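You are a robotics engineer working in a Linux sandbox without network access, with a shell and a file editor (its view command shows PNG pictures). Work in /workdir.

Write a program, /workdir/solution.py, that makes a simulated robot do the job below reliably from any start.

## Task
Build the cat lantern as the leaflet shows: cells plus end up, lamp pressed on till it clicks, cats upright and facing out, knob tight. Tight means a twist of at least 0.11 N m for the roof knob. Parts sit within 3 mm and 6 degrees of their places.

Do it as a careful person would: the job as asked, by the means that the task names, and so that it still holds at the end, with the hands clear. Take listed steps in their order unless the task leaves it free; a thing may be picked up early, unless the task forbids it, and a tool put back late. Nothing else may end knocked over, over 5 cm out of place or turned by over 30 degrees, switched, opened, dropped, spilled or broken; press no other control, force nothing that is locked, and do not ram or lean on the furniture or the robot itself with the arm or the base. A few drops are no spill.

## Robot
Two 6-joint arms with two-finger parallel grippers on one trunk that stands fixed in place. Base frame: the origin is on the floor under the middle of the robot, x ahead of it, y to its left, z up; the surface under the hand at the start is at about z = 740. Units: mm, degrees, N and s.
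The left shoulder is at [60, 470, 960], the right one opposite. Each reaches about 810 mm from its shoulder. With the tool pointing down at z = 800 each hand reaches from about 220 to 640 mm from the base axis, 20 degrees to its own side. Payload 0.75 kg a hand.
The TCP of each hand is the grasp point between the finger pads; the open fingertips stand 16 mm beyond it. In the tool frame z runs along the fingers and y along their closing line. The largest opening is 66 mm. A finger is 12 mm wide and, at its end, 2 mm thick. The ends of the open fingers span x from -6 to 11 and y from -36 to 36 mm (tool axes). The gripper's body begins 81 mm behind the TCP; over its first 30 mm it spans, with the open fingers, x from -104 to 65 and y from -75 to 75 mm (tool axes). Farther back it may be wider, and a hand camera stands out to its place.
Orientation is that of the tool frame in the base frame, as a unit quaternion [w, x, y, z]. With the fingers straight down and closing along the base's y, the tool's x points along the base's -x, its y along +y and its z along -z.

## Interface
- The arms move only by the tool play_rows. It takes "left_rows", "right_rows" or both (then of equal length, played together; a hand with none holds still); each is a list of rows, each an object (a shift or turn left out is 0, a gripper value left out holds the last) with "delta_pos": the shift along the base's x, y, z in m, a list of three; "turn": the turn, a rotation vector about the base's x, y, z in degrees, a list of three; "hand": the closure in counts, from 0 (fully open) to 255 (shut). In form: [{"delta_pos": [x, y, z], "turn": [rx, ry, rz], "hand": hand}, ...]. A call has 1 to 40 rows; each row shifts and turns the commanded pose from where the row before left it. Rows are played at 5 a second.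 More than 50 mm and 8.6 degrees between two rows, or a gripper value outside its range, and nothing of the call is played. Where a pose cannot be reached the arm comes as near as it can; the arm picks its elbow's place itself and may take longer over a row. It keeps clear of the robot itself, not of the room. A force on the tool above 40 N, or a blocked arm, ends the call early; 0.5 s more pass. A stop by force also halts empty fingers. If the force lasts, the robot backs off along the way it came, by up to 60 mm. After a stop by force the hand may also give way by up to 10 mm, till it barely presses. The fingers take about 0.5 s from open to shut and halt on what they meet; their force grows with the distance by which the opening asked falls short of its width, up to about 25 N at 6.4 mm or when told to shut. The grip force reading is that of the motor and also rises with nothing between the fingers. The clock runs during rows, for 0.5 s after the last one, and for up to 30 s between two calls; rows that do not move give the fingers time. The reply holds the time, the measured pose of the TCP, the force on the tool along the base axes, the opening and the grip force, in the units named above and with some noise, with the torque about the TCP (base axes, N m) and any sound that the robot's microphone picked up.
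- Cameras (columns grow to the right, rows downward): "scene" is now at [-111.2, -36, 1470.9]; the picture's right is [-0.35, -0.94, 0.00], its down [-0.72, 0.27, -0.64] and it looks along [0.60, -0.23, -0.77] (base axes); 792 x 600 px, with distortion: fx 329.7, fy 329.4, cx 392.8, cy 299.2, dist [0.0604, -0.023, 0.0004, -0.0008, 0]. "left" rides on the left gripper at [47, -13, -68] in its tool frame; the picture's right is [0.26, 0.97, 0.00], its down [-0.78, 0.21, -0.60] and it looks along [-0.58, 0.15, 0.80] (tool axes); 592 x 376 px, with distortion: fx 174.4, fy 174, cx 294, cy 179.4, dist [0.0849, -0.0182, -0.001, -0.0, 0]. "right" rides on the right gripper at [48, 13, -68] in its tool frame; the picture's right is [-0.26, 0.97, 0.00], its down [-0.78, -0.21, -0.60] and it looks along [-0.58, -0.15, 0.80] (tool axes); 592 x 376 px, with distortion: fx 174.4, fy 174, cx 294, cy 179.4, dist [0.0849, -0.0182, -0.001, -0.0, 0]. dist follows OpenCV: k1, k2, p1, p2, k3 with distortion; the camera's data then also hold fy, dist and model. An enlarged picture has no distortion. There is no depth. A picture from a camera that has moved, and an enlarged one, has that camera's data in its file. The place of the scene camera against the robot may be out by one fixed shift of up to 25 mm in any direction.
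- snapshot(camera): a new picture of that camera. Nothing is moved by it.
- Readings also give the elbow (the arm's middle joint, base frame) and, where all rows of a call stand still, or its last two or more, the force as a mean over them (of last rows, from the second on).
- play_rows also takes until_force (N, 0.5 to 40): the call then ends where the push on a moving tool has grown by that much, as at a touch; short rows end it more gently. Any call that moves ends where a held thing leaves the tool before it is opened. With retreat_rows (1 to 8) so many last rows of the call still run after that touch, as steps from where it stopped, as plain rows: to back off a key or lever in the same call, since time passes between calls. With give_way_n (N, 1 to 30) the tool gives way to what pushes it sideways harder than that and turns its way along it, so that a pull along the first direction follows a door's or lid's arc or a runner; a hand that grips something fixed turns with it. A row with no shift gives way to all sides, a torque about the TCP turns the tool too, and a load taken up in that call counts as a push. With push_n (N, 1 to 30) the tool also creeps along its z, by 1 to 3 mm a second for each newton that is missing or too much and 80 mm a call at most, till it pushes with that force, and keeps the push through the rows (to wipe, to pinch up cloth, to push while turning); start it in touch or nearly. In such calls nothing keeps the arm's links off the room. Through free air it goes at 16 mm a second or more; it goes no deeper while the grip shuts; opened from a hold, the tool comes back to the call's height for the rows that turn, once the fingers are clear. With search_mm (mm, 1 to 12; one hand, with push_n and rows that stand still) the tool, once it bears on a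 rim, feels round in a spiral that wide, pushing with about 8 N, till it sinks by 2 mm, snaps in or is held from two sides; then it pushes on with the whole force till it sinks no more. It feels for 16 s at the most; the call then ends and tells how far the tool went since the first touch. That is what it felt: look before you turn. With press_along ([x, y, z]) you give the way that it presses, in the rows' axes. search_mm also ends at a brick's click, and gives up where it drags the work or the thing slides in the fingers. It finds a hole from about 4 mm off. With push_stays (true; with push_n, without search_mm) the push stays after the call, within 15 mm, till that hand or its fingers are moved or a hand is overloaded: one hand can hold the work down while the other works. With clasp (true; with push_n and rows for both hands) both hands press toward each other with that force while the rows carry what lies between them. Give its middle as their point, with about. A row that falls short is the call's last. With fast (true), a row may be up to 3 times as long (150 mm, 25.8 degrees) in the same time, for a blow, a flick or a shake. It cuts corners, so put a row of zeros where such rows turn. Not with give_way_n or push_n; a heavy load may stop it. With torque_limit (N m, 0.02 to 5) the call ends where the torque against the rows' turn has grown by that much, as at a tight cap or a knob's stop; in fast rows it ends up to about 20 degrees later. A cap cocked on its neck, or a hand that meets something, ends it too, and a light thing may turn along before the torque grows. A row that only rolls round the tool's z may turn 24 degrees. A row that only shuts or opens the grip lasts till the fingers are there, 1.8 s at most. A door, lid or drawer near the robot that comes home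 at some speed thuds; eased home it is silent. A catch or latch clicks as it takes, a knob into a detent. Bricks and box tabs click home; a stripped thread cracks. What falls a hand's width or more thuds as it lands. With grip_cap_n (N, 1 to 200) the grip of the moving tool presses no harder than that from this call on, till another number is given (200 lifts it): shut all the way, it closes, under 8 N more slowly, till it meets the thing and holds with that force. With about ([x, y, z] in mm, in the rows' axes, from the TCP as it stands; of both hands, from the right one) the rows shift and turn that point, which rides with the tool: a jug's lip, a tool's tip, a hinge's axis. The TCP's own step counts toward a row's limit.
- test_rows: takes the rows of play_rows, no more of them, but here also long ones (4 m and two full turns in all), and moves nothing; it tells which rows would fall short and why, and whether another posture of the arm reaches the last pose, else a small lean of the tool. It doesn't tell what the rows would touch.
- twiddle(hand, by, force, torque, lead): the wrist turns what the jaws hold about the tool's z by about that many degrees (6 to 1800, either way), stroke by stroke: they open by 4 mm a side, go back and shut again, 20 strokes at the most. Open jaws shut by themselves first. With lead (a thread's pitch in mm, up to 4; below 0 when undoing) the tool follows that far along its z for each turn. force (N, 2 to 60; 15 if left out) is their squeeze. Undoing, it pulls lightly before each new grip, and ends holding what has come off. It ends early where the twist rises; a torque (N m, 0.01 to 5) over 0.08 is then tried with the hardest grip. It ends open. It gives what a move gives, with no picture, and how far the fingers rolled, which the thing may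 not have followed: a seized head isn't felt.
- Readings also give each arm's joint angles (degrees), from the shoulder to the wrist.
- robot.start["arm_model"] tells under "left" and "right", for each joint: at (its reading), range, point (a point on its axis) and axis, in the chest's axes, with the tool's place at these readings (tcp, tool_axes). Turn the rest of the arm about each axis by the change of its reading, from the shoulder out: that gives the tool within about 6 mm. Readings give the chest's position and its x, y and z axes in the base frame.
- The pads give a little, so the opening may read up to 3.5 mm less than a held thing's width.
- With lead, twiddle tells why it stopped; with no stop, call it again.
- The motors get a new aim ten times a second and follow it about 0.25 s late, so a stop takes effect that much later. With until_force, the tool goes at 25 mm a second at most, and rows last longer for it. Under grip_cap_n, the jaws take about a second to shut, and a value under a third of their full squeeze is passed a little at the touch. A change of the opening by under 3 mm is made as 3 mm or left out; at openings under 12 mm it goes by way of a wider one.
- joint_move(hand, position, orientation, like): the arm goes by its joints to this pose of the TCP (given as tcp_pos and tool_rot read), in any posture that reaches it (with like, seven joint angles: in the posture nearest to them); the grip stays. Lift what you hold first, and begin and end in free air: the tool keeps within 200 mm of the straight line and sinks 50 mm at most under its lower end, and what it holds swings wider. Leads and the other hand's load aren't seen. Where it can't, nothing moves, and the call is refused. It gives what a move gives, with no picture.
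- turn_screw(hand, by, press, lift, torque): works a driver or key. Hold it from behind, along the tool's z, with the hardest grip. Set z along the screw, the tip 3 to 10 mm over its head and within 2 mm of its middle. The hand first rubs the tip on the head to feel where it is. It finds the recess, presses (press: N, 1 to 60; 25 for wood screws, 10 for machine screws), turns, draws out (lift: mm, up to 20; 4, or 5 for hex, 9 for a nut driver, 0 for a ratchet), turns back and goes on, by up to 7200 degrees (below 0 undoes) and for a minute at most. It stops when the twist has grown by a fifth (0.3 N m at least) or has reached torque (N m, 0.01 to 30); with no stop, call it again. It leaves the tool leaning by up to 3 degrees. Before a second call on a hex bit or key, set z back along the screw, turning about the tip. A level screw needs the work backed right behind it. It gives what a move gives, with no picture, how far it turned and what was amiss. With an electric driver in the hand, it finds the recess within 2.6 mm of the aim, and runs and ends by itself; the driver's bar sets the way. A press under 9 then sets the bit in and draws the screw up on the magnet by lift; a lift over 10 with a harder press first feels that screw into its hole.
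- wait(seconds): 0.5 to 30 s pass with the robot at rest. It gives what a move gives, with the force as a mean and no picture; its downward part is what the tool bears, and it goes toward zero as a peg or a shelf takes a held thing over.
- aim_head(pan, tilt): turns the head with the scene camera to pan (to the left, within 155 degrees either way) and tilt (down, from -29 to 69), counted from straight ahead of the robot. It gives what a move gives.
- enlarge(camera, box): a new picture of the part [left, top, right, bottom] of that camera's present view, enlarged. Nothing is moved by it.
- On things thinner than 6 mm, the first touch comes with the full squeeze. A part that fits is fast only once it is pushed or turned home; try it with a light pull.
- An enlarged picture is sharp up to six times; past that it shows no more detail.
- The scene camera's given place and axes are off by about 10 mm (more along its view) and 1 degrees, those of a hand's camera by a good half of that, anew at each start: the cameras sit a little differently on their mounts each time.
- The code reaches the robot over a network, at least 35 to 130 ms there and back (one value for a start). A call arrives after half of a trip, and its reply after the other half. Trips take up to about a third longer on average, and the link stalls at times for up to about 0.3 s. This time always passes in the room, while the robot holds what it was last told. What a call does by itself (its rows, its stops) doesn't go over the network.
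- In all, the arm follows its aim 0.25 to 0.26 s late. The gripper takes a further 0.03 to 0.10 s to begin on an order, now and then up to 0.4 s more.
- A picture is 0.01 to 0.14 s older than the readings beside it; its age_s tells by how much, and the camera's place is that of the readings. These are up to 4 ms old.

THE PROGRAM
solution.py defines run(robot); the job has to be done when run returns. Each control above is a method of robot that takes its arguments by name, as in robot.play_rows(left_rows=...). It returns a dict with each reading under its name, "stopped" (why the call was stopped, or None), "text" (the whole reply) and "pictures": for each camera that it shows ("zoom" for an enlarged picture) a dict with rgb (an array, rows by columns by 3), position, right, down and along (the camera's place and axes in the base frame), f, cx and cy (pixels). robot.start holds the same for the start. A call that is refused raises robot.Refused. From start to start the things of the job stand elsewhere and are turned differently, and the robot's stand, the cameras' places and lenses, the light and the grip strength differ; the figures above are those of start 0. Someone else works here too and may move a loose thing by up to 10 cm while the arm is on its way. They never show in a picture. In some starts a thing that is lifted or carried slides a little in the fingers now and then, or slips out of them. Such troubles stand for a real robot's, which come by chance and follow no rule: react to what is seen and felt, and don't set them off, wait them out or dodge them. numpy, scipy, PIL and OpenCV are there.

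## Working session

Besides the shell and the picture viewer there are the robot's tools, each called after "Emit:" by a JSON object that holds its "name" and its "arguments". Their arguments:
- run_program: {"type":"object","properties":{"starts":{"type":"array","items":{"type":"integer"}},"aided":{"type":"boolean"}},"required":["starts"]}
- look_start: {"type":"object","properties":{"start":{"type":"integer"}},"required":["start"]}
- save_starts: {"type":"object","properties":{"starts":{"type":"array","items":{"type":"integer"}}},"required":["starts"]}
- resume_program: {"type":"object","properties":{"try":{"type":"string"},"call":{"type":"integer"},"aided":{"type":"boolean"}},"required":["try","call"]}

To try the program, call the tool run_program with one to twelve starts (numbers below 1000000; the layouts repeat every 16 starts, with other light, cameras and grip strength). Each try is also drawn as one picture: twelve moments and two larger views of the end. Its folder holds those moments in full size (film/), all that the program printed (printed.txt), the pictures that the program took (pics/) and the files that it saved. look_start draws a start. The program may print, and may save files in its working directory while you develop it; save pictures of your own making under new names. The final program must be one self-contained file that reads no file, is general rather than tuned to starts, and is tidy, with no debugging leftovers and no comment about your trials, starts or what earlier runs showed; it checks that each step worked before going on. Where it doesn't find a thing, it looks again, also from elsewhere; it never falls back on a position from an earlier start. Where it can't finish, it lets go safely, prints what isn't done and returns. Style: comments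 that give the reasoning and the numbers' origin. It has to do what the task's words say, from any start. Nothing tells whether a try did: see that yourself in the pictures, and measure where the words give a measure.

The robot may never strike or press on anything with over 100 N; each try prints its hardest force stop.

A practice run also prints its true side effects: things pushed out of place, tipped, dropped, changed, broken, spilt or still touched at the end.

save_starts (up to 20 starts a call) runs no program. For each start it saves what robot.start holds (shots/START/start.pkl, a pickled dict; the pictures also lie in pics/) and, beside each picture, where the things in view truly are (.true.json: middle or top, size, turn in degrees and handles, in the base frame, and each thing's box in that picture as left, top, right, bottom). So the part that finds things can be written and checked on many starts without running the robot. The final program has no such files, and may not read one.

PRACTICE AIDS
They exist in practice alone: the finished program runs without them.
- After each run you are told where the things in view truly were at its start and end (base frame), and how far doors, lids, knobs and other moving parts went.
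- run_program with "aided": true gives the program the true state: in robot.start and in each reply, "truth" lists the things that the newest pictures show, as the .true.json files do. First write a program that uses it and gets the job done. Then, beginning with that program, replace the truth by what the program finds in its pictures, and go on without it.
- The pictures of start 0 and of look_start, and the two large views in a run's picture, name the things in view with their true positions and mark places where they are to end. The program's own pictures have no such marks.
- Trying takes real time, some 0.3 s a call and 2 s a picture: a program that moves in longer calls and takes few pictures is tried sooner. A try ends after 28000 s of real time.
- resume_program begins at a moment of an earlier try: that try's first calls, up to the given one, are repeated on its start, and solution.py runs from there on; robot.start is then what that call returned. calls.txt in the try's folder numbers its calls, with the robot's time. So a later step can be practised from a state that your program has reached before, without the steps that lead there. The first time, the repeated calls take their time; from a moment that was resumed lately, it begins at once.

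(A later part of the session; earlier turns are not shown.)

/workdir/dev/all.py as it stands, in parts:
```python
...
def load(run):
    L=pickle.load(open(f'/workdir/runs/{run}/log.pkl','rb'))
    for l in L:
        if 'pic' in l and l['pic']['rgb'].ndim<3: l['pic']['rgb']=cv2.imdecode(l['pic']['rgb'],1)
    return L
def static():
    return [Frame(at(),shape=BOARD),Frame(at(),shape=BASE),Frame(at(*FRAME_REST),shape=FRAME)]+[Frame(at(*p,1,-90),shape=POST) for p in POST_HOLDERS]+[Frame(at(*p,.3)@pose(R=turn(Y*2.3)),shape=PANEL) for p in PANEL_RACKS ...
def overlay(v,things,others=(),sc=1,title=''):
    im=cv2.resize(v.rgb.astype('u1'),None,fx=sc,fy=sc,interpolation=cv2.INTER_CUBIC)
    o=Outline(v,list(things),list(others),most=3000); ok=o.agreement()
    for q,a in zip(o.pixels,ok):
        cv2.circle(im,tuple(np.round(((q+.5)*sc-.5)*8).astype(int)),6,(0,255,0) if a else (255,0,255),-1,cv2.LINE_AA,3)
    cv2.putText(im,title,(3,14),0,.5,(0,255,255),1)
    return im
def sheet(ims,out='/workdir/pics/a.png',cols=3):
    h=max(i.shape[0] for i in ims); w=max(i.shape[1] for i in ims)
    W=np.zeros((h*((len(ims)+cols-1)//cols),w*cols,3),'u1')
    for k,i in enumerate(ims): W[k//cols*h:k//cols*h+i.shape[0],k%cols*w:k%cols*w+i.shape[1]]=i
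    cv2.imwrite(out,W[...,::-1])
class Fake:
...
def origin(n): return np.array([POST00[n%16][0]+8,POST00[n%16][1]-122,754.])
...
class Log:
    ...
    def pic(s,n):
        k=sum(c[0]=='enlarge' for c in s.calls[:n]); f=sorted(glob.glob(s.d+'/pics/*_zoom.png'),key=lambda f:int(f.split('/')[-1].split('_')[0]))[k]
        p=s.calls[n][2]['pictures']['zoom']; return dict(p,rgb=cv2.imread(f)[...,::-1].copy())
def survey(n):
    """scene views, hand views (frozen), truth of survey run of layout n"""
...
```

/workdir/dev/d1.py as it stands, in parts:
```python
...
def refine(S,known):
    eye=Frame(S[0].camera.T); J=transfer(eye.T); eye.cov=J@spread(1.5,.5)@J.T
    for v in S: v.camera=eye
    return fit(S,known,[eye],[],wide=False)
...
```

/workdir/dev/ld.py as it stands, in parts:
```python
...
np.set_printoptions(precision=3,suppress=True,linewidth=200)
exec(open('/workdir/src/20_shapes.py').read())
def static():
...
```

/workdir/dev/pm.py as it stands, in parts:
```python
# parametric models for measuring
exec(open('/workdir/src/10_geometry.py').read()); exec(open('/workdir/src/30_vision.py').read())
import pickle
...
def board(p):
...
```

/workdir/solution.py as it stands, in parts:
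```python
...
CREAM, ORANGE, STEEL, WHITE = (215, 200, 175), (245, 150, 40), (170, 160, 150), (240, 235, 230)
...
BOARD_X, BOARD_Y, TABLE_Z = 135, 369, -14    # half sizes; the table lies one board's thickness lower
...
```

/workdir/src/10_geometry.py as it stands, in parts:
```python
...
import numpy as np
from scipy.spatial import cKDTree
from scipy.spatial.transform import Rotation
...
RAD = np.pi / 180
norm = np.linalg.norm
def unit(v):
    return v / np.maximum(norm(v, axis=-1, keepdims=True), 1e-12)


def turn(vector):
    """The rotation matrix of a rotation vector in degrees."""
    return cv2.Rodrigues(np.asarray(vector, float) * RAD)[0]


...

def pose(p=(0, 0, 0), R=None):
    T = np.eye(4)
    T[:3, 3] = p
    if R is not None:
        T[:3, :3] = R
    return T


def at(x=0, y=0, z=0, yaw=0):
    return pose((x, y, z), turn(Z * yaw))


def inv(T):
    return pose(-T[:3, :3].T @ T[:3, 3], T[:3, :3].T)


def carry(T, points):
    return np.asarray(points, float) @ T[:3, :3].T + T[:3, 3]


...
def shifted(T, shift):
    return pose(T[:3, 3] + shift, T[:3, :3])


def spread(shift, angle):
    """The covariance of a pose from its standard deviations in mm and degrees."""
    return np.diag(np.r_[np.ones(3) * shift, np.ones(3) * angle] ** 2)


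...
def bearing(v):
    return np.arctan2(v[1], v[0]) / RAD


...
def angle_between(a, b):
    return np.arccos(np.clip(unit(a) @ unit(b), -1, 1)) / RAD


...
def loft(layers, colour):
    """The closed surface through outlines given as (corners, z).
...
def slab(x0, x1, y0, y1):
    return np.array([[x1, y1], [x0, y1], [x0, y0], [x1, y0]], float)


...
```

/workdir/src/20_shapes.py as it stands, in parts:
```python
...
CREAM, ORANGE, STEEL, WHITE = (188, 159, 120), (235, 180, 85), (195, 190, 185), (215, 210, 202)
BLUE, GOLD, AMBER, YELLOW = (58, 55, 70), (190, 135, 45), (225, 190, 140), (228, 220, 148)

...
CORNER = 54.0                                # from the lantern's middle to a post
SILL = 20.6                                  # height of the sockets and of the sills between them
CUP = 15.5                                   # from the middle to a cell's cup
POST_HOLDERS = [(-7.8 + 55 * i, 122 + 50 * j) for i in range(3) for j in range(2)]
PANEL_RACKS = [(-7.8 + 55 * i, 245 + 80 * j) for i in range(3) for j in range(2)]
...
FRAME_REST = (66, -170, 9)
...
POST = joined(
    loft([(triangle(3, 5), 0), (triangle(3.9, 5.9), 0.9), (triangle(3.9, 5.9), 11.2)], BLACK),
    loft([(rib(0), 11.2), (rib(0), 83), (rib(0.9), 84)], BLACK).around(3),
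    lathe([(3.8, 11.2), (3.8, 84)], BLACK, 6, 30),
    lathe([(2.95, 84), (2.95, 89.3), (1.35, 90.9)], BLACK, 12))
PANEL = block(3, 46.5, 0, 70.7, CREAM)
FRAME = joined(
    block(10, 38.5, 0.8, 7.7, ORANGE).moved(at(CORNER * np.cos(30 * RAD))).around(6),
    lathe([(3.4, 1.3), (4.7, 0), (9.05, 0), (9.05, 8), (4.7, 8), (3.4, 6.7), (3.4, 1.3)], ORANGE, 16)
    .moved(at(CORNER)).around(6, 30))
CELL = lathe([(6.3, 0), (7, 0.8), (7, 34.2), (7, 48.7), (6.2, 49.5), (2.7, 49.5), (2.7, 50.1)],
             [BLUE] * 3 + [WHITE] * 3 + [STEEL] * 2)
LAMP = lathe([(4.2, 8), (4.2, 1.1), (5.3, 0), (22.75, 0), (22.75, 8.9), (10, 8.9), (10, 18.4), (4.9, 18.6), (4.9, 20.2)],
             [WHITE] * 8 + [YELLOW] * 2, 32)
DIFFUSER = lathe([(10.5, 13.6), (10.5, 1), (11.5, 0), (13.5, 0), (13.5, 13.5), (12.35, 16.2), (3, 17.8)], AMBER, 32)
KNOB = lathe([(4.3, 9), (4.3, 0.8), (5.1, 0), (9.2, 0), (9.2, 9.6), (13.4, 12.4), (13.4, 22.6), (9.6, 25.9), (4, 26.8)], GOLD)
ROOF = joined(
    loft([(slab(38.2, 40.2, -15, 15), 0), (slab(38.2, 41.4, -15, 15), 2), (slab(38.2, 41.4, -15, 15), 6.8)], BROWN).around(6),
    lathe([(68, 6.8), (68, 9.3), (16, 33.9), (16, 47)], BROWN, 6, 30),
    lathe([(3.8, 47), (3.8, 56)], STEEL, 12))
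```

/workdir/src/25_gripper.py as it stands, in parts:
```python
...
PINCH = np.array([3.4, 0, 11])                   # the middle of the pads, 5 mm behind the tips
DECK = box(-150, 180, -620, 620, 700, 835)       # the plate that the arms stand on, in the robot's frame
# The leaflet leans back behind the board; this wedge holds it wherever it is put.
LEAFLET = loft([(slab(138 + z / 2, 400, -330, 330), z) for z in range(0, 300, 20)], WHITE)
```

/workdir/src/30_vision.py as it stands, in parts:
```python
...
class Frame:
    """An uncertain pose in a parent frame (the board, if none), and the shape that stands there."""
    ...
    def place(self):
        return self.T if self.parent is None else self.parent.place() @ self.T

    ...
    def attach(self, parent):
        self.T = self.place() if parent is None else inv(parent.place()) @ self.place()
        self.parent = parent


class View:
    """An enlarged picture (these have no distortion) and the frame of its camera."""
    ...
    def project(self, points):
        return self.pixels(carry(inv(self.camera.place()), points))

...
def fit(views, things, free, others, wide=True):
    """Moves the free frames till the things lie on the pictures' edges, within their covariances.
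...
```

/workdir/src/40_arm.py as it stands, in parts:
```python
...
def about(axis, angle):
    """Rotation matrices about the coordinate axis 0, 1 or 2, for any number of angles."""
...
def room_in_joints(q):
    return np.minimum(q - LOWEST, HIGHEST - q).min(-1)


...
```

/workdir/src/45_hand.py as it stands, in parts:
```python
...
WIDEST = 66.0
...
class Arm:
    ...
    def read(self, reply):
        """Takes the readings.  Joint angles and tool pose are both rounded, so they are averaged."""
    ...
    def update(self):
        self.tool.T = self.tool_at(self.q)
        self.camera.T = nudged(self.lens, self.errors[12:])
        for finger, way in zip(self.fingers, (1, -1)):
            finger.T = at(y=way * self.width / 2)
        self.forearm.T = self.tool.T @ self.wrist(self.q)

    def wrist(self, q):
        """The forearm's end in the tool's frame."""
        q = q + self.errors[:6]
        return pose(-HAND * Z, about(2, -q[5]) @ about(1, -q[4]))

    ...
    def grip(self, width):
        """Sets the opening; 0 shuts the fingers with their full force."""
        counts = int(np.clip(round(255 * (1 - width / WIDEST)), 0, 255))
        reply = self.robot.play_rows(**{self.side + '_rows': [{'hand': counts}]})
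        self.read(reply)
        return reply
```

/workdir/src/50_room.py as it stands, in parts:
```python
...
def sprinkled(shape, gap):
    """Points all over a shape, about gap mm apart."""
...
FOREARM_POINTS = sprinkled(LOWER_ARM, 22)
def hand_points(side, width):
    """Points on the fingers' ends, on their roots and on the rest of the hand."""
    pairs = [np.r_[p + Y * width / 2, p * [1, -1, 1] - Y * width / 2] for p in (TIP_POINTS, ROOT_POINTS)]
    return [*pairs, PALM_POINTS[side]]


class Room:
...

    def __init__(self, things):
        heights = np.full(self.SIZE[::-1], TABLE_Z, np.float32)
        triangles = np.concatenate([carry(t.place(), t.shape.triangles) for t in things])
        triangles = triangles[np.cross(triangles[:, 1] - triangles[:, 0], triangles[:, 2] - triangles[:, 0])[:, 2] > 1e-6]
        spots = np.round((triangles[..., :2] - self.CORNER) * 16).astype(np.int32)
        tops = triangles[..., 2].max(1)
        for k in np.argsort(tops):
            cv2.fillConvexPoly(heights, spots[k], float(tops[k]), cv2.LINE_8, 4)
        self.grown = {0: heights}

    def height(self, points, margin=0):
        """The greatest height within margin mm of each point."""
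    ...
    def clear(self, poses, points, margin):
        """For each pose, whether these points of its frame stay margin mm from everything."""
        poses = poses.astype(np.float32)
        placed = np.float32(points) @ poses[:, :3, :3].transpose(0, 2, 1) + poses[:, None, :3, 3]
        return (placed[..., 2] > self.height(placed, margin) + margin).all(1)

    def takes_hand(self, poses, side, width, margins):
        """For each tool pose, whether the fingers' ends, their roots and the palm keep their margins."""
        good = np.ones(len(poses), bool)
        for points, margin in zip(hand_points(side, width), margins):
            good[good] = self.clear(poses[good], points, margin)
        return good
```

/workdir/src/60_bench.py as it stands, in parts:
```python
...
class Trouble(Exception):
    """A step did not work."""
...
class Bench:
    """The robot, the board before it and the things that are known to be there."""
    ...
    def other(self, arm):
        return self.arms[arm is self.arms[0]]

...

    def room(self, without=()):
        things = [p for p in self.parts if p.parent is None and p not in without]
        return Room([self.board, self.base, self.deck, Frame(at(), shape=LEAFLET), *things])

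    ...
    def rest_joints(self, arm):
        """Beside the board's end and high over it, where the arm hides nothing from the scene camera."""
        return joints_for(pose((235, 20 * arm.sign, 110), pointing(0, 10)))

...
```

```bash
cd /workdir
python - <<'E'
p='src/10_geometry.py'; s=open(p).read()
a=s.index("def pose("); b=s.index("def at(")
s=s[:a]+'''def pose(p=(0, 0, 0), R=np.eye(3)):
    """A pose from a place and axes, or a stack of poses from stacks of them."""
    T = np.zeros(np.broadcast_shapes(np.shape(p)[:-1], R.shape[:-2]) + (4, 4))
    T[..., :3, :3], T[..., :3, 3], T[..., 3, 3] = R, p, 1
    return T


'''+s[b:]
s=s.replace("    return pose(-T[:3, :3].T @ T[:3, 3], T[:3, :3].T)","    R = np.swapaxes(T[..., :3, :3], -1, -2)\n    return pose(-(R @ T[..., :3, 3:])[..., 0], R)")
s=s.replace("return pose(T[:3, 3] + shift, T[:3, :3])","return pose(T[..., :3, 3] + shift, T[..., :3, :3])")
s=s.replace("    return np.arccos(np.clip(unit(a) @ unit(b), -1, 1)) / RAD","    return np.arccos(np.clip((unit(a) * unit(b)).sum(-1), -1, 1)) / RAD")
open(p,'w').write(s)
p='src/45_hand.py'; s=open(p).read()
s=s.replace("about(2, -q[5]) @ about(1, -q[4])","about(2, -q[..., 5]) @ about(1, -q[..., 4])")
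open(p,'w').write(s)
p='src/50_room.py'; s=open(p).read()
s=s.replace('''whether these points of its frame stay margin mm from everything."""''','''whether these points of its frame stay margin mm beside everything, or half that over it."""''')
s=s.replace("self.height(placed, margin) + margin).all(1)","self.height(placed, margin) + margin / 2).all(1)")
s=s.replace('''    def __init__(self, things):
        heights''','''    def __init__(self, things):
        heights''')
open(p,'w').write(s)
p='src/20_shapes.py'; s=open(p).read()
s=s.replace("BLUE, GOLD, AMBER, YELLOW = (58, 55, 70)","BLUE, GOLD, AMBER, YELLOW = (56, 57, 78)")
open(p,'w').write(s)
E
cat > src/52_parts.py <<'E'
# ---------------------------------------------------------------- the kinds of parts

ALL_ROUND = range(-165, 181, 15)


def pinches(point, width, tilts, yaws=(0,), cost=0):
    """Grips at a point of a part: the tool's pose in the part's frame, the width and a cost.

    The fingers close along the part's y, turned by a yaw; at tilt 0 they come from above.
    """
    turns = np.array([about(2, yaw) @ about(1, 180 - tilt) for yaw in yaws for tilt in tilts])
    return [(G, width, cost) for G in pose(point - turns @ PINCH, turns)]


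class Kind:
    """A shape, how often it repeats in a turn about its z, and the ways to lie and to be held.

    From the height entry over its seat it may first touch the lantern; from caught down it is
    guided.  It may be let go at any of the heights in drops.
    """

    def __init__(self, name, shape, folds, rests, grips, entry, caught, drops=(0,)):
        self.name, self.shape, self.entry, self.caught, self.drops = name, shape, entry, caught, drops
        self.points = sprinkled(shape, 3)
        self.turns = pose(R=about(2, np.arange(folds) * 360 / folds))
        self.rests = [about(2, yaw) @ about(1, tilt) for tilt, yaws in rests for yaw in yaws]
        self.grips, self.widths, self.costs = (np.array(column) for column in zip(*grips))


class Part(Frame):
    def __init__(self, kind, T):
        super().__init__(T, shape=kind.shape)
        self.kind, self.points, self.seated, self.width = kind, kind.points, False, None

    def middle(self):
        return carry(self.place(), self.shape.middle)


CELLS = Kind('cell', CELL, 24, [(0, [0]), (90, range(0, 360, 15))],
             [g for z in (40, 25, 10) for g in pinches(Z * z, 14, ALL_ROUND)], 18, 13)
LAMPS = Kind('lamp', LAMP, 24, [(0, [0]), (148, range(0, 360, 30))],
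             pinches(Z * 14.7, 20, range(-30, 31, 15)) + pinches(Z * 6.3, 45.5, ALL_ROUND, cost=2), 8.1, 3)
DIFFUSERS = Kind('diffuser', DIFFUSER, 24, [(0, [0]), (180, [0]), (90, range(0, 360, 20))],
                 pinches(Z * 9, 27, ALL_ROUND), 11.3, 5)
POSTS = Kind('post', POST, 3, [(90, range(0, 360, 10))],
             [g for z in (74, 50, 26) for g in pinches(Z * z, 17, ALL_ROUND, range(0, 120, 15))], 11.2, 6)
PANELS = Kind('panel', PANEL, 1, [(90, range(0, 360, 10)), (-90, range(0, 360, 10))],
              [g for y, z in ((0, 61), (-12, 62), (12, 62), (-14, 44), (14, 44), (-14, 26), (14, 26))
               for g in pinches(Y * y + Z * z, 3, ALL_ROUND, (90, -90), abs(y) / 30)], 80, 66, (0, 8, 16))
FRAMES = Kind('top frame', FRAME, 6, [(0, range(0, 60, 5))],
              pinches(X * CORNER * np.cos(30 * RAD) + Z * 5.5, 10, range(-30, 31, 15), (90, -90)), 6.9, 2)
ROOFS = Kind('roof', ROOF, 6, [(0, range(0, 60, 5))], pinches(Z * 41.5, 27.7, range(-30, 31, 15), [30]), 6.8, 2)
KNOBS = Kind('knob', KNOB, 24, [(0, [0]), (180, [0]), (90, range(0, 360, 20)), (68, range(0, 360, 20))],
             pinches(Z * 17.5, 26.8, ALL_ROUND), 9, 6)

# The leaflet's steps: the parts' poses in the finished lantern.  A panel's cat is on its -x face.
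STEPS = [(CELLS, [at(yaw=120 * k) @ at(CUP, 0, 8.5) for k in range(3)]),
         (LAMPS, [at(z=58.5)]),
         (DIFFUSERS, [at(z=67.4)]),
         (POSTS, [at(yaw=30 + 60 * k) @ at(CORNER, 0, 9.4) for k in range(6)]),
         (PANELS, [at(yaw=60 * k) @ at(CORNER * np.cos(30 * RAD), 0, SILL, 180) for k in range(6)]),
         (FRAMES, [at(z=93.4)]),
         (ROOFS, [at(z=94.6)]),
         (KNOBS, [at(z=141.6)])]


def kit_in_holders():
    """The parts that come in holders of their own.  The panels lean back in their racks' play."""
    return [Part(FRAMES, at(*FRAME_REST)), *(Part(POSTS, at(*p, 1, -90)) for p in POST_HOLDERS),
            *(Part(PANELS, pose((*p, 0.3), turn(Y * 2.3))) for p in PANEL_RACKS)]
E
cat > src/65_planning.py <<'E'
# ---------------------------------------------------------------- choosing grips
# The kit lies mostly on the left and the lantern on the right, and with the tool upright
# neither arm reaches both.  So every grip is rated for each arm where a part lies and where it
# belongs, and a part is passed from hand to hand if no one grip serves for both.

GAP = 12             # the open fingers are this much wider than the part
BACK = 40            # the fingers come and go by this much along their length
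PASSING = 6          # what passing a part costs, against about 1 for leaning the tool by 30 degrees


def opened(width):
    """Openings under 12 mm are reached by way of wider ones, so they are not asked for."""
    return np.clip(width + GAP, 15, WIDEST)


def strain(q):
    """What a posture costs: joints near their ends, and a twisted wrist."""
    slack = room_in_joints(q)
    return np.where(slack > 0, np.maximum(8 - slack, 0) / 6 + (np.abs(q[..., 3]) + np.abs(q[..., 5])) / 300, np.inf)


def effort(arm, room, poses, widths, moves):
    """What it costs to work at each of these tool poses; infinite where the arm cannot.

    moves lists the way there and back as (rise, mm back along the tool, whether the hand is open).
    """
    shape, poses = poses.shape[:-2], poses.reshape(-1, 4, 4)
    widths = np.broadcast_to(widths, shape).ravel()
    legs = [shifted(poses @ at(z=-back), Z * rise) for rise, back, _ in moves]
    q = np.array([arm.joints(leg) for leg in legs])
    cost = strain(q).max(0) + (angle_between(poses[:, :3, 2], -Z) / 30) ** 2
    # Near a straight wrist a short move would whirl the forearm round.
    cost[np.ptp(q, axis=0).max(1) > 40] = np.inf
    for margins, fine in (((2, 4, 8), np.inf), ((3, 6, 12), 1.5), ((5, 9, 16), 0.7)):
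        good = np.isfinite(cost)
        for leg, joints, (_, _, is_open) in zip(legs, q, moves):
            for width in np.unique(widths):
                mine = good & (widths == width)
                good[mine] = room.takes_hand(leg[mine], arm.side, opened(width) if is_open else width, margins)
            good[good] = room.clear(leg[good] @ arm.wrist(joints[good]), FOREARM_POINTS, 16)
        cost[~good] += fine
    return cost.reshape(shape)


def headroom(kind, T, room):
    """How far a part must rise from a pose to be 8 mm clear of everything."""
    points = carry(T, kind.points)
    return max(20, (room.height(points, 8) - points[:, 2]).max() + 8)


def pick_efforts(arm, room, part):
    """The cost of taking a part, for each of its grips and each turn that maps it on itself."""
    kind = part.kind
    rise = headroom(kind, part.T, room)
    moves = [(0, 0, True), (0, BACK / 2, True), (0, BACK, True), (rise / 2, 0, False), (rise, 0, False)]
    return effort(arm, room, part.T @ kind.turns @ kind.grips[:, None], kind.widths[:, None], moves) + kind.costs[:, None]


def place_efforts(arm, room, kind, seat, grips, widths):
    """The cost of seating a part, for each of these grips, each turn and each height of letting go."""
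    rise = max(headroom(kind, seat, room), kind.entry + 8)
    poses = seat @ kind.turns @ grips[:, None]
    return np.stack([effort(arm, room, poses, widths[:, None], [
        (rise, 0, False), ((rise + drop) / 2, 0, False), (drop, 0, True), (drop, BACK / 2, True), (drop, BACK, True)])
        + drop / 10 for drop in kind.drops], -1)


def best_of(costs):
    """The least cost in a table, and where it stands."""
    return costs.min(), np.unravel_index(costs.argmin(), costs.shape)


class Planner:
    """Decides which arm takes which part by which grip, and how it gets to its seat."""

    def __init__(self, bench):
        self.bench = bench

    def seating(self, kind, seat, room):
        """For each arm, what each grip costs at a seat."""
        return {arm: place_efforts(arm, room, kind, seat, kind.grips, kind.widths).min((1, 2)) + kind.costs
                for arm in self.bench.arms}

    def order(self, kind, seats):
        """The seats, each with its costs, in an order that leaves the hand room at all of them.

        It is found backward: the last seat is the one that is easiest with all the others filled.
        """
        seats, ordered = list(seats), []
        spare = [p for p in self.bench.parts if p.kind is kind and not p.seated]
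        while seats:
            tables = [self.seating(kind, seat, self.bench.room(spare * bool(ordered == []), [
                Part(kind, other) for other in seats if other is not seat])) for seat in seats]
            last = np.argmin([min(costs.min() for costs in table.values()) for table in tables])
            ordered.insert(0, (seats.pop(last), tables[last]))
        return ordered

    def hoped(self, kind, seating):
        """For each arm and grip, the cost from holding a part on, if a pass is as easy as it looks."""
        axes = (kind.turns @ kind.grips[:, None])[..., :3, 2]
        apart = np.einsum('ik,jtk->ijt', axes[:, 0], axes).min(2)
        # Two hands need about a right angle between them; with less they seldom fit.
        passing = np.where(apart < 0.5, PASSING + 6 * np.maximum(apart, 0), np.inf)
        costs = seating
        for _ in range(2):
            costs = {arm: np.minimum(seating[arm], (passing + costs[self.bench.other(arm)]).min(1)) for arm in seating}
        return costs

    def meeting(self, giver, kind, grip, width, onward):
        """The cheapest pass of a held part: its cost, the giver's tool pose, the taker's grip and its width."""
        bench, taker = self.bench, self.bench.other(giver)
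        grips = (kind.turns @ kind.grips[:, None]).reshape(-1, 4, 4)
        widths, cost = (np.repeat(column, len(kind.turns)) for column in (kind.widths, onward))
        near = np.flatnonzero(np.isfinite(cost) & (grips[:, :3, 2] @ grip[:3, 2] < 0.6))
        grips, widths, cost = grips[near], widths[near], cost[near]
        # The hands meet midway between the shoulders, each from its own side, at any spin about that line.
        across = unit(grips[:, :3, 2] - grip[:3, 2]) * giver.sign
        side = unit(np.cross(across, grips[:, :3, 2] + grip[:3, 2] + 0.01 * grip[:3, 0]))
        middle = (grips[:, :3] @ [*PINCH, 1] + carry(grip, PINCH)) / 2
        spot = [-70, bench.deck.T[1, 3], 200]
        spins = pose(spot, about(1, np.arange(0, 360, 20)))
        places = spins @ inv(pose(middle, np.stack([side, across, np.cross(side, across)], -1)))[:, None]
        room = bench.room()
        tools = {giver: places @ grip, taker: places @ grips[:, None]}
        postures = sum(strain(arm.joints(T)) + np.maximum(T[..., 2, 2], 0) * 4 for arm, T in tools.items())
        postures = postures + strain(taker.joints(tools[taker] @ at(z=-BACK))) / 2
        cost = cost + PASSING + postures.min(1, initial=np.inf) / 2
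        hand = [cKDTree(carry(grip, np.concatenate(hand_points(giver.side, w)))) for w in (width, opened(width))]
        best = (np.inf,)
        for k in np.argsort(cost)[:400]:
            if cost[k] >= best[0]:
                break
            # First the taker's open hand comes, then the giver's opens and goes.
            gap = min(hands_apart(hand[is_given], G, taker.side, w) for is_given, G, w in (
                (0, grips[k], opened(widths[k])), (1, grips[k], widths[k]),
                (0, grips[k] @ at(z=-15), opened(widths[k])), (1, shifted(grips[k], 15 * grip[:3, 2]), widths[k])))
            total = cost[k] + max(7 - gap, 0) / 2
            spin = postures[k].argmin()
            if gap > 3 and total < best[0] and all(
                    room.takes_hand(T[k, spin, None], arm.side, WIDEST, (20, 20, 20))[0] for arm, T in tools.items()):
                best = (total, tools[giver][k, spin], grips[k], widths[k])
        return best

    def choose(self, kind, ordered):
        """The part to take for the first of these seats, the arm, the grip and its width."""
        bench = self.bench
        parts = [p for p in bench.parts if p.kind is kind and not p.seated]
        hopes = [self.hoped(kind, seating) for _, seating in ordered]
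        now = [{arm: pick_efforts(arm, room, part) for arm in bench.arms}
               for part, room in ((p, bench.room([p])) for p in parts)]
        # A part that is hemmed in now may be free later, so the later seats count on room all round.
        room = bench.room(parts)
        later = np.array([[min(min((costs[arm].min(1) + hope[arm]).min() for arm in bench.arms), 50) for hope in hopes]
                          for costs in ({arm: pick_efforts(arm, room, p) for arm in bench.arms} for p in parts)])[:, 1:]
        options = []
        for k, part in enumerate(parts):
            rest = np.delete(later, k, 0)
            rest = rest[linear_sum_assignment(rest)].sum()
            for arm in bench.arms:
                for g, costs in enumerate(now[k][arm]):
                    options.append((rest + costs.min() + hopes[0][arm][g], rest + costs.min(), part, arm, g, costs.argmin()))
        options.sort(key=lambda option: option[0])
        best, onward = (np.inf,), {}
        for hope, cost, part, arm, g, t in options:
            if hope >= best[0] or len(onward) > 30 and np.isfinite(best[0]):
                break
            if (arm, g) not in onward:
                onward[arm, g] = ordered[0][1][arm][g]
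                if onward[arm, g] > hopes[0][arm][g]:
                    onward[arm, g] = min(onward[arm, g], self.meeting(
                        arm, kind, kind.grips[g], kind.widths[g], hopes[0][bench.other(arm)])[0])
            if cost + onward[arm, g] < best[0]:
                best = (cost + onward[arm, g], part, arm, kind.turns[t] @ kind.grips[g], kind.widths[g])
        if len(best) == 1:
            raise Trouble(f'no hand can bring a {kind.name} to its place')
        return best[1:]


def hands_apart(other, T, side, width):
    """The least distance from a hand to the points of another.  The palm's points lie far apart, so it needs more."""
    tips, roots, palm = hand_points(side, width)
    gaps = other.query(carry(T, np.concatenate([tips, roots, palm])), distance_upper_bound=22)[0]
    return (np.minimum(gaps, 22) - np.repeat([0, 4, 12], [len(tips), len(roots), len(palm)])).min()
E
python - <<'E'
p='/workdir/src/10_geometry.py'; s=open(p).read()
s=s.replace("from scipy.spatial import cKDTree","from scipy.optimize import linear_sum_assignment\nfrom scipy.spatial import cKDTree")
open(p,'w').write(s)
p='/workdir/src/60_bench.py'; s=open(p).read()
s=s.replace("def room(self, without=()):","def room(self, without=(), besides=()):").replace("Frame(at(), shape=LEAFLET), *things])","Frame(at(), shape=LEAFLET), *things, *besides])")
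open(p,'w').write(s)
E
cd dev; cat > p2.py <<'E'
from all import *
K={k.name:k for k,_ in STEPS}
def bench(n):
    b=Bench(Fake(n)); o=origin(n); b.deck.T=at(*-o)
    for a in b.arms: a.stand=b.deck.T@a.shoulder; a.q=b.rest_joints(a); a.update()
    b.parts=kit_in_holders()+[Part(K[k],T) for k,T,r in pickle.load(open('lab%d.pkl'%n,'rb'))]
    if n==4: b.parts.append(Part(CELLS,at(134,330)))
    if n==11: b.parts.append(Part(CELLS,at(134,320)))
    return b
def tilt(G): return '%.0f@%.0f'%(angle_between(G[:3,2],-Z)*(-1 if G[2,0]>0.01 else 1),carry(G,PINCH)[2])
def sim(n,only=None):
    b=bench(n); P=Planner(b); t0=time.time(); out=[]; passes=0
    for kind,seats in STEPS:
        seats=list(seats); line=[]
        ordered=P.order(kind,seats)
        while ordered:
            seat=ordered[0][0]
            try:
                part,arm,G,w=P.choose(kind,ordered)
            except Trouble as e:
                line.append('FAIL(%s)'%[round(float(c.min()),1) for c in ordered[0][1].values()]); part=[p for p in b.parts if p.kind is kind and not p.seated][0]; arm=None
            if arm:
                s=arm.side[0].upper()+tilt(G); pc=pick_efforts(arm,b.room([part]),part); i=np.abs(kind.turns@kind.grips[:,None]-G).sum((2,3)).argmin(); s+='(%.1f)'%pc.ravel()[i]
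                part.attach(arm.tool)
                for hop in range(3):
                    room=b.room(); c,ix=best_of(place_efforts(arm,room,kind,seat,G[None],np.array([w])))
                    hope=P.hoped(kind,P.seating(kind,seat,room))
                    m=P.meeting(arm,kind,G,w,hope[b.other(arm)]) if c>PASSING else (np.inf,)
                    if c<=m[0]: s+=' =%.1f'%c+('^%d'%kind.drops[ix[2]] if ix[2] else ''); break
                    arm=b.other(arm); _,_,G,w=m; s+='>'+arm.side[0].upper()+tilt(G); passes+=1
                line.append(s)
            part.parent=None; part.T=seat; part.seated=True; ordered.pop(0)
        out.append(kind.name[:4]+': '+', '.join(line))
    print(n,'%.0fs'%(time.time()-t0),'passes',passes,'\n   '+'\n   '.join([' | '.join(out[:3]),out[3],out[4],' | '.join(out[5:])]),flush=True)
if __name__=='__main__':
    for n in map(int,sys.argv[1:]): sim(n)
E
export OMP_NUM_THREADS=1; timeout 550 python p2.py 0 2 & timeout 550 python p2.py 7 4; wait
```

```text
7 26s passes 2 
   cell: R30@40(1.2) =1.5, R15@40(0.4) =0.5, L-75@10(2.7)>R0@40 =0.1 | lamp: R0@15(0.0) =0.0 | diff: R0@9(0.0) =0.0
   post: R0@74(0.0) =0.1, R15@74(0.3) =0.3, R15@74(0.3) =0.3, R0@74(0.1) =0.1, R0@74(0.0) =0.2, R15@74(0.3) =0.3
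   pane: R30@61(1.5) =2.1, R-30@61(2.7) =2.1^8, R15@61(0.4) =0.7, R60@61(5.9) =6.3^16, L-45@26(3.2)>R15@61 =0.3, FAIL([0.0, inf])
   top : R0@6(0.1) =0.0 | roof: R0@42(0.0) =0.0 | knob: R0@18(0.4) =0.0
0 27s passes 3 
   cell: L15@40(0.3) =0.3, L30@40(1.6) =2.2, L0@40(2.3)>R90@10>L90@40 =inf | lamp: L30@15(0.5) =1.0 | diff: R0@9(0.0) =0.0
   post: L-15@74(0.3) =1.3, L15@74(0.5) =0.3, L15@74(0.3) =0.3, R30@74(1.0) =1.0, R15@74(0.5) =0.3, R15@74(0.4) =0.3
   pane: L-15@61(1.2) =0.8, L-30@61(1.4) =2.5^8, L-30@61(1.2) =3.1^8, L-15@61(0.7) =0.8, R45@61(3.7) =4.3^8, L-45@26(2.9)>R15@61 =0.3
   top : R0@6(0.2) =0.0 | roof: R0@42(0.1) =0.1 | knob: R15@18(0.3) =0.3
2 23s passes 4 
   cell: L30@40(1.4) =1.4, L90@10(2.6)>R15@40 =0.5, R45@40(3.0) =2.8 | lamp: R0@15(0.0) =0.2 | diff: R30@9(1.9) =1.7
   post: R-30@74(2.6) =1.5, R30@74(1.0) =1.0, L30@74(1.3) =1.0, R45@74(2.4) =2.8, L30@74(1.1) =1.1, L30@74(1.3) =1.6
   pane: L-30@61(1.2) =3.1^8, L-15@44(0.9)>R45@62 =5.0^16, L-45@26(3.1)>R15@61 =0.3, L-15@62(0.9)>R60@62 =7.9^16, L-45@61(2.7) =4.8^16, L30@62(4.0) =4.4^16
   top : R0@6(0.2) =0.0 | roof: R15@42(0.3) =0.3 | knob: R15@18(0.3) =0.3
4 24s passes 5 
   cell: L30@40(1.4) =1.4, R30@40(1.0) =2.1, FAIL([0.1, inf]) | lamp: R15@15(0.9) =0.3 | diff: L15@9(0.8)>R120@9>L45@9 =3.1
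   post: R-30@74(2.6) =1.5, R30@74(1.0) =1.0, L30@74(1.3) =1.0, R45@74(2.4) =2.8, L30@74(1.1) =1.1, L30@74(1.3) =1.6
   pane: L-30@61(1.2) =3.1^8, L-15@44(0.9)>R45@62 =5.0^16, L-45@26(3.1)>R15@61 =0.3, L-15@62(0.9)>R60@62 =7.9^16, L-45@61(2.7) =4.8^16, L30@62(4.0) =4.4^16
   top : R0@6(0.2) =0.0 | roof: R15@42(0.4) =0.3 | knob: R30@18(1.6) =1.0
```

```bash
cd /workdir/dev
cat > p3.py <<'E'
from p2 import *
for n in(4,11,13):
    S,H,tr,L=survey(n); print(n,[(t['name'],(np.array(t['centre'])-origin(n)).round(1).tolist()) for t in tr if 'cell' in t['name']])
    for f in glob.glob(f'/workdir/shots/{n}/pics/*.true.json'):
        print([(np.array(t['centre'])-origin(n)).round(1).tolist() for t in (lambda j:j if isinstance(j,list) else j.get('things',[]))(json.load(open(f))) if 'cell' in t['name'] and 'centre' in t])
for n,pos in((4,(134,330)),(0,(21,277)),(11,(133,261)),(11,(134,320)),(13,(133,262)),(12,(18,365))):
    b=bench(n); p=min([p for p in b.parts if p.kind is CELLS],key=lambda p:norm(p.T[:2,3]-pos))
    for a in b.arms:
        c=pick_efforts(a,b.room([p]),p).min(1); print(n,pos,a.side,[(tilt(G),round(float(x),1)) for G,x in zip(CELLS.grips,c) if x<50])
E
python p3.py
```

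```text
4 [('alkaline cell', [-60.0, 305.0, 25.0]), ('alkaline cell', [-112.0, 190.0, 25.0]), ('alkaline cell', [124.0, 335.0, 25.0])]
[[-60.0, 305.0, 25.0], [-112.0, 190.0, 25.0]]
[[-60.0, 305.0, 25.0], [-112.0, 190.0, 25.0]]
[[-60.0, 305.0, 25.0], [-112.0, 190.0, 25.0]]
11 [('alkaline cell', [134.0, 320.0, 25.0]), ('alkaline cell', [133.0, 261.0, 25.0]), ('alkaline cell', [-162.0, 178.0, -7.0])]
[[-162.0, 178.0, -7.0]]
[[-162.0, 178.0, -7.0]]
[[-162.0, 178.0, -7.0]]
13 [('alkaline cell', [-91.0, 379.0, 11.0]), ('alkaline cell', [133.0, 262.0, 25.0]), ('alkaline cell', [-66.0, 188.0, 25.0])]
[[-91.0, 379.0, 11.0], [133.0, 262.0, 25.0], [-66.0, 188.0, 25.0]]
[[-91.0, 379.0, 11.0], [133.0, 262.0, 25.0], [-66.0, 188.0, 25.0]]
[[-91.0, 379.0, 11.0], [133.0, 262.0, 25.0], [-66.0, 188.0, 25.0]]
4 (134, 330) right []
4 (134, 330) left []
0 (21, 277) right []
0 (21, 277) left [('0@40', 2.3)]
11 (133, 261) right []
11 (133, 261) left [('-15@40', 2.9)]
11 (134, 320) right []
11 (134, 320) left []
13 (133, 262) right []
13 (133, 262) left [('-15@40', 3.1)]
12 (18, 365) right []
12 (18, 365) left [('-60@40', 4.3), ('-45@40', 2.5), ('-30@40', 1.3), ('-15@40', 0.6), ('0@40', 0.8), ('15@40', 1.2), ('30@40', 1.5), ('45@40', 2.9), ('60@40', 4.7), ('75@40', 7.0), ('-45@25', 2.5), ('-30@25', 1.3), ('-15@25', 0.6), ('0@25', 2.3), ('15@25', 1.3), ('30@25', 1.6), ('45@25', 2.9), ('60@25', 4.7), ('-45@10', 2.5), ('-30@10', 1.3), ('-15@10', 0.6), ('15@10', 2.9), ('30@10', 1.6), ('45@10', 2.9), ('60@10', 6.9)]
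```

```bash
cd /workdir/dev; cat > p4.py <<'E'
from all import *
names=set()
for n in range(16):
    S,H,tr,L=survey(n); names|={t['name'] for t in tr}
    for c in L.calls:
        for t in c[2].get('truth',[]): names.add(t['name'])
print(names)
ims=[]
for n in(0,1,2,4,11,13):
    L=Log('0*_start%d'%(16+n)); k=[i for i,c in enumerate(L.calls) if c[0]=='enlarge'][0]; p=L.pic(k); ims.append(p['rgb'][:420,60:740])
sheet(ims,cols=3)
E
python p4.py
```

```text
{'corner post', 'top frame', 'cat panel', 'lamp diffuser', 'alkaline cell'}
```

View /workdir/pics/a.png

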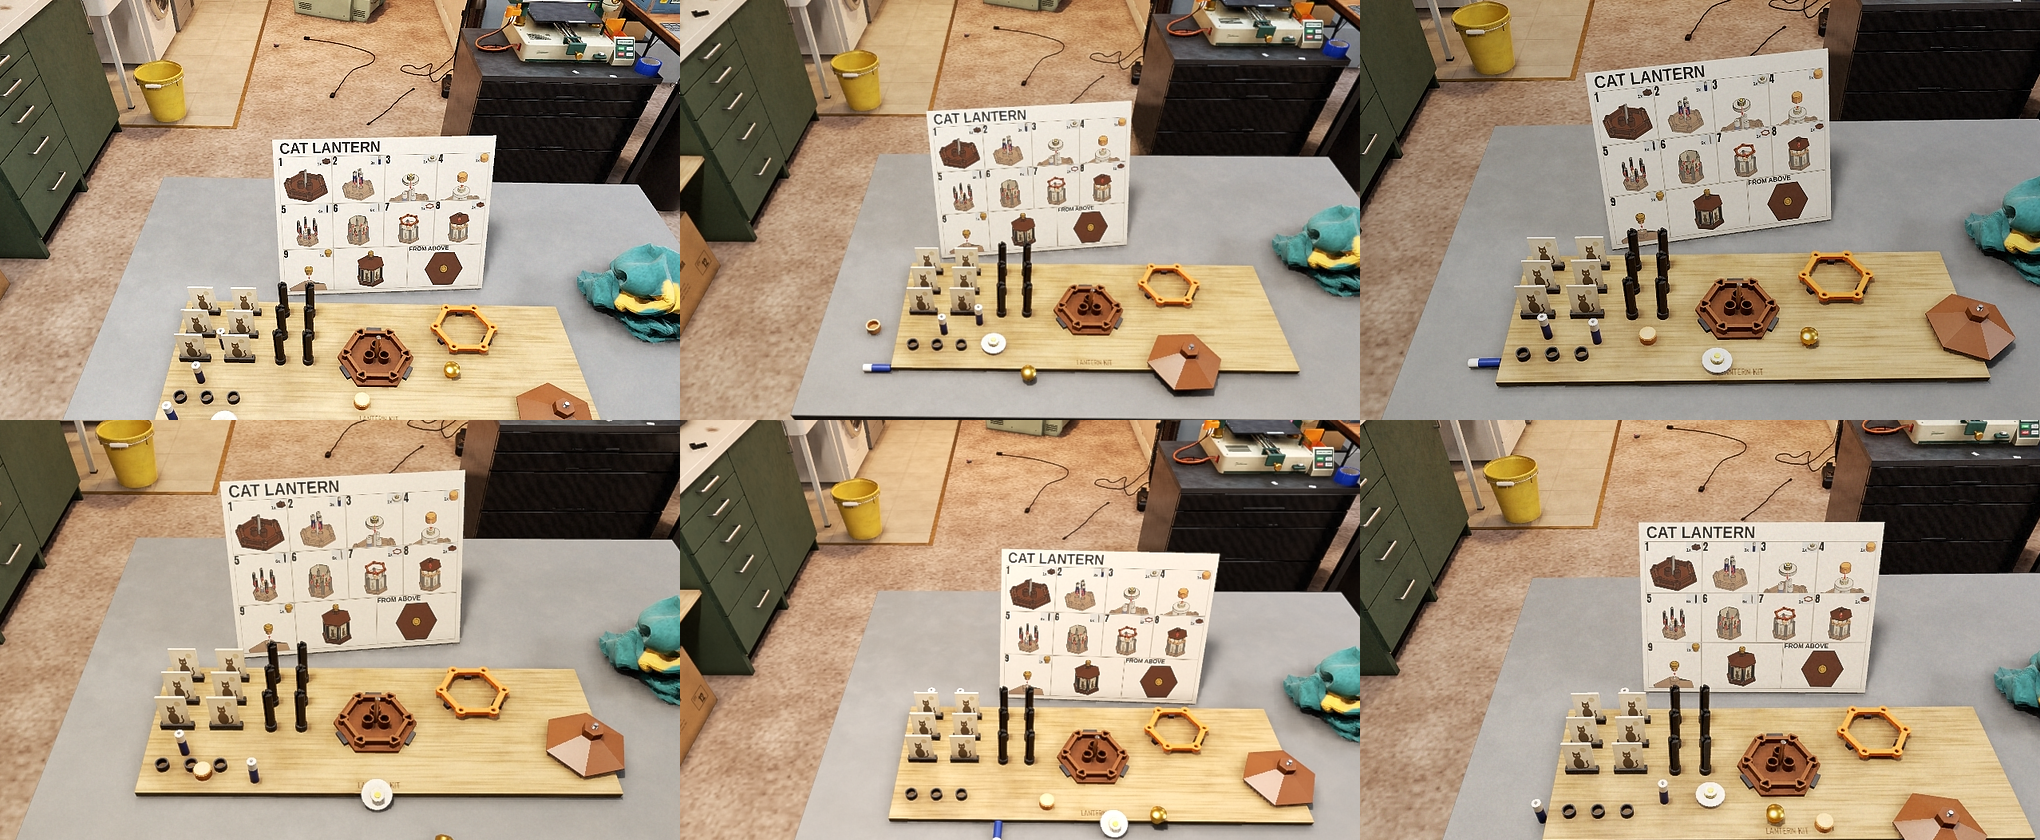

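```bash
cd /workdir/dev; cat > p4.py <<'E'
from all import *
from d1 import refine
from scipy.optimize import least_squares
def first(n):
    S,H,tr,L=survey(n); refine(S,static()); refine(S,static()); k=[i for i,c in enumerate(L.calls) if c[0]=='enlarge'][0]; v=View(L.pic(k),S[0].camera); v.covers=S[0].covers; return v
if __name__=='__main__':
  for n,px in((13,[(339,102),(584,102),(566,272),(345,272)]),(2,[(285,73),(527,49),(531,220),(313,254)])):
    v=first(n)
    def f(p):
        T=at(p[0],p[1],-13,p[2])@pose(R=turn(Y*p[3])); w,h=p[4:]
        return (v.project(carry(T,[[0,w/2,h],[0,-w/2,h],[0,-w/2,0],[0,w/2,0]]))-px).ravel()
    r=least_squares(f,[170,0,0,28,400,300]); print(r.x,r.fun)
E
python p4.py
```

```text
[189.04  22.45  -0.71  31.06 423.88 302.95] [ 0.32  0.48  0.1  -0.47 -0.11  0.12 -0.35 -0.12]
[194.6   11.63  11.06  30.04 420.05 304.79] [-0.29  1.12 -0.12 -1.11  0.16  1.11  0.29 -1.13]
```

```bash
cd /workdir; python - <<'E'
p='src/25_gripper.py'; s=open(p).read()
a=s.index("# The leaflet leans back")
s=s[:a]+'''# The leaflet leans back by 30.5 degrees behind the board.  The wedge holds it wherever it may stand there.
LEAFLET = loft([(slab(0.59 * z, 0.59 * z + 4, -211, 211), z) for z in np.linspace(0, 262, 19)], WHITE)
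LEAFLET_REST = (195, 15, TABLE_Z + 1)
WEDGE = loft([(slab(z / 2 - 57, 200, -330, 330), z) for z in range(0, 300, 20)], WHITE)
'''
open(p,'w').write(s)
E
cd dev; cat > p5.py <<'E'
from p4 import *
ims=[]
for n in range(16):
    v=first(n); known=static(); best=(0,)
    t=time.time()
    for y in(-60,0,60):
        f=Frame(at(*LEAFLET_REST)@at(y=y),spread((20,25,.3),(.1,.5,6)),shape=LEAFLET)
        a,c,_=fit([v],[f],[f],known)
        if a>best[0]: best=(a,c,f)
    a,c,f=best; print(n,'%.2f'%a,c,f.T[:3,3],'%.1f'%bearing(f.T[:,0]),'%.1fs'%(time.time()-t))
    ims.append(overlay(v,[f],known)[20:320,230:640])
sheet(ims,cols=4)
E
python p5.py
```

```text
0 0.97 234 [175.77 -24.49 -12.93] 4.0 0.2s
1 0.95 213 [183.52  99.78 -12.9 ] 6.6 0.2s
2 0.98 261 [196.73  12.87 -13.  ] 10.4 0.3s
3 0.99 274 [194.47  36.14 -12.86] 4.7 0.2s
4 0.98 258 [192.39  35.52 -12.92] 6.2 0.2s
5 0.99 281 [196.84  38.62 -12.96] -9.6 0.2s
6 0.96 251 [158.9  -30.   -12.96] 1.3 0.2s
7 0.96 234 [175.5   95.73 -12.86] -5.6 0.2s
8 0.98 262 [196.42 105.67 -12.85] -4.1 0.2s
9 0.97 240 [166.88   4.21 -12.88] 2.4 0.2s
10 0.96 247 [172.35 -20.24 -12.82] 1.3 0.2s
11 0.94 228 [163.77 -25.95 -12.88] -2.2 0.2s
12 0.98 254 [190.97  16.3  -12.88] 7.8 0.2s
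13 0.98 260 [184.12  25.47 -12.89] -1.0 0.2s
14 0.97 233 [196.67  64.34 -12.91] -6.4 0.2s
15 0.95 276 [161.83 -12.12 -12.92] -2.4 0.2s
```

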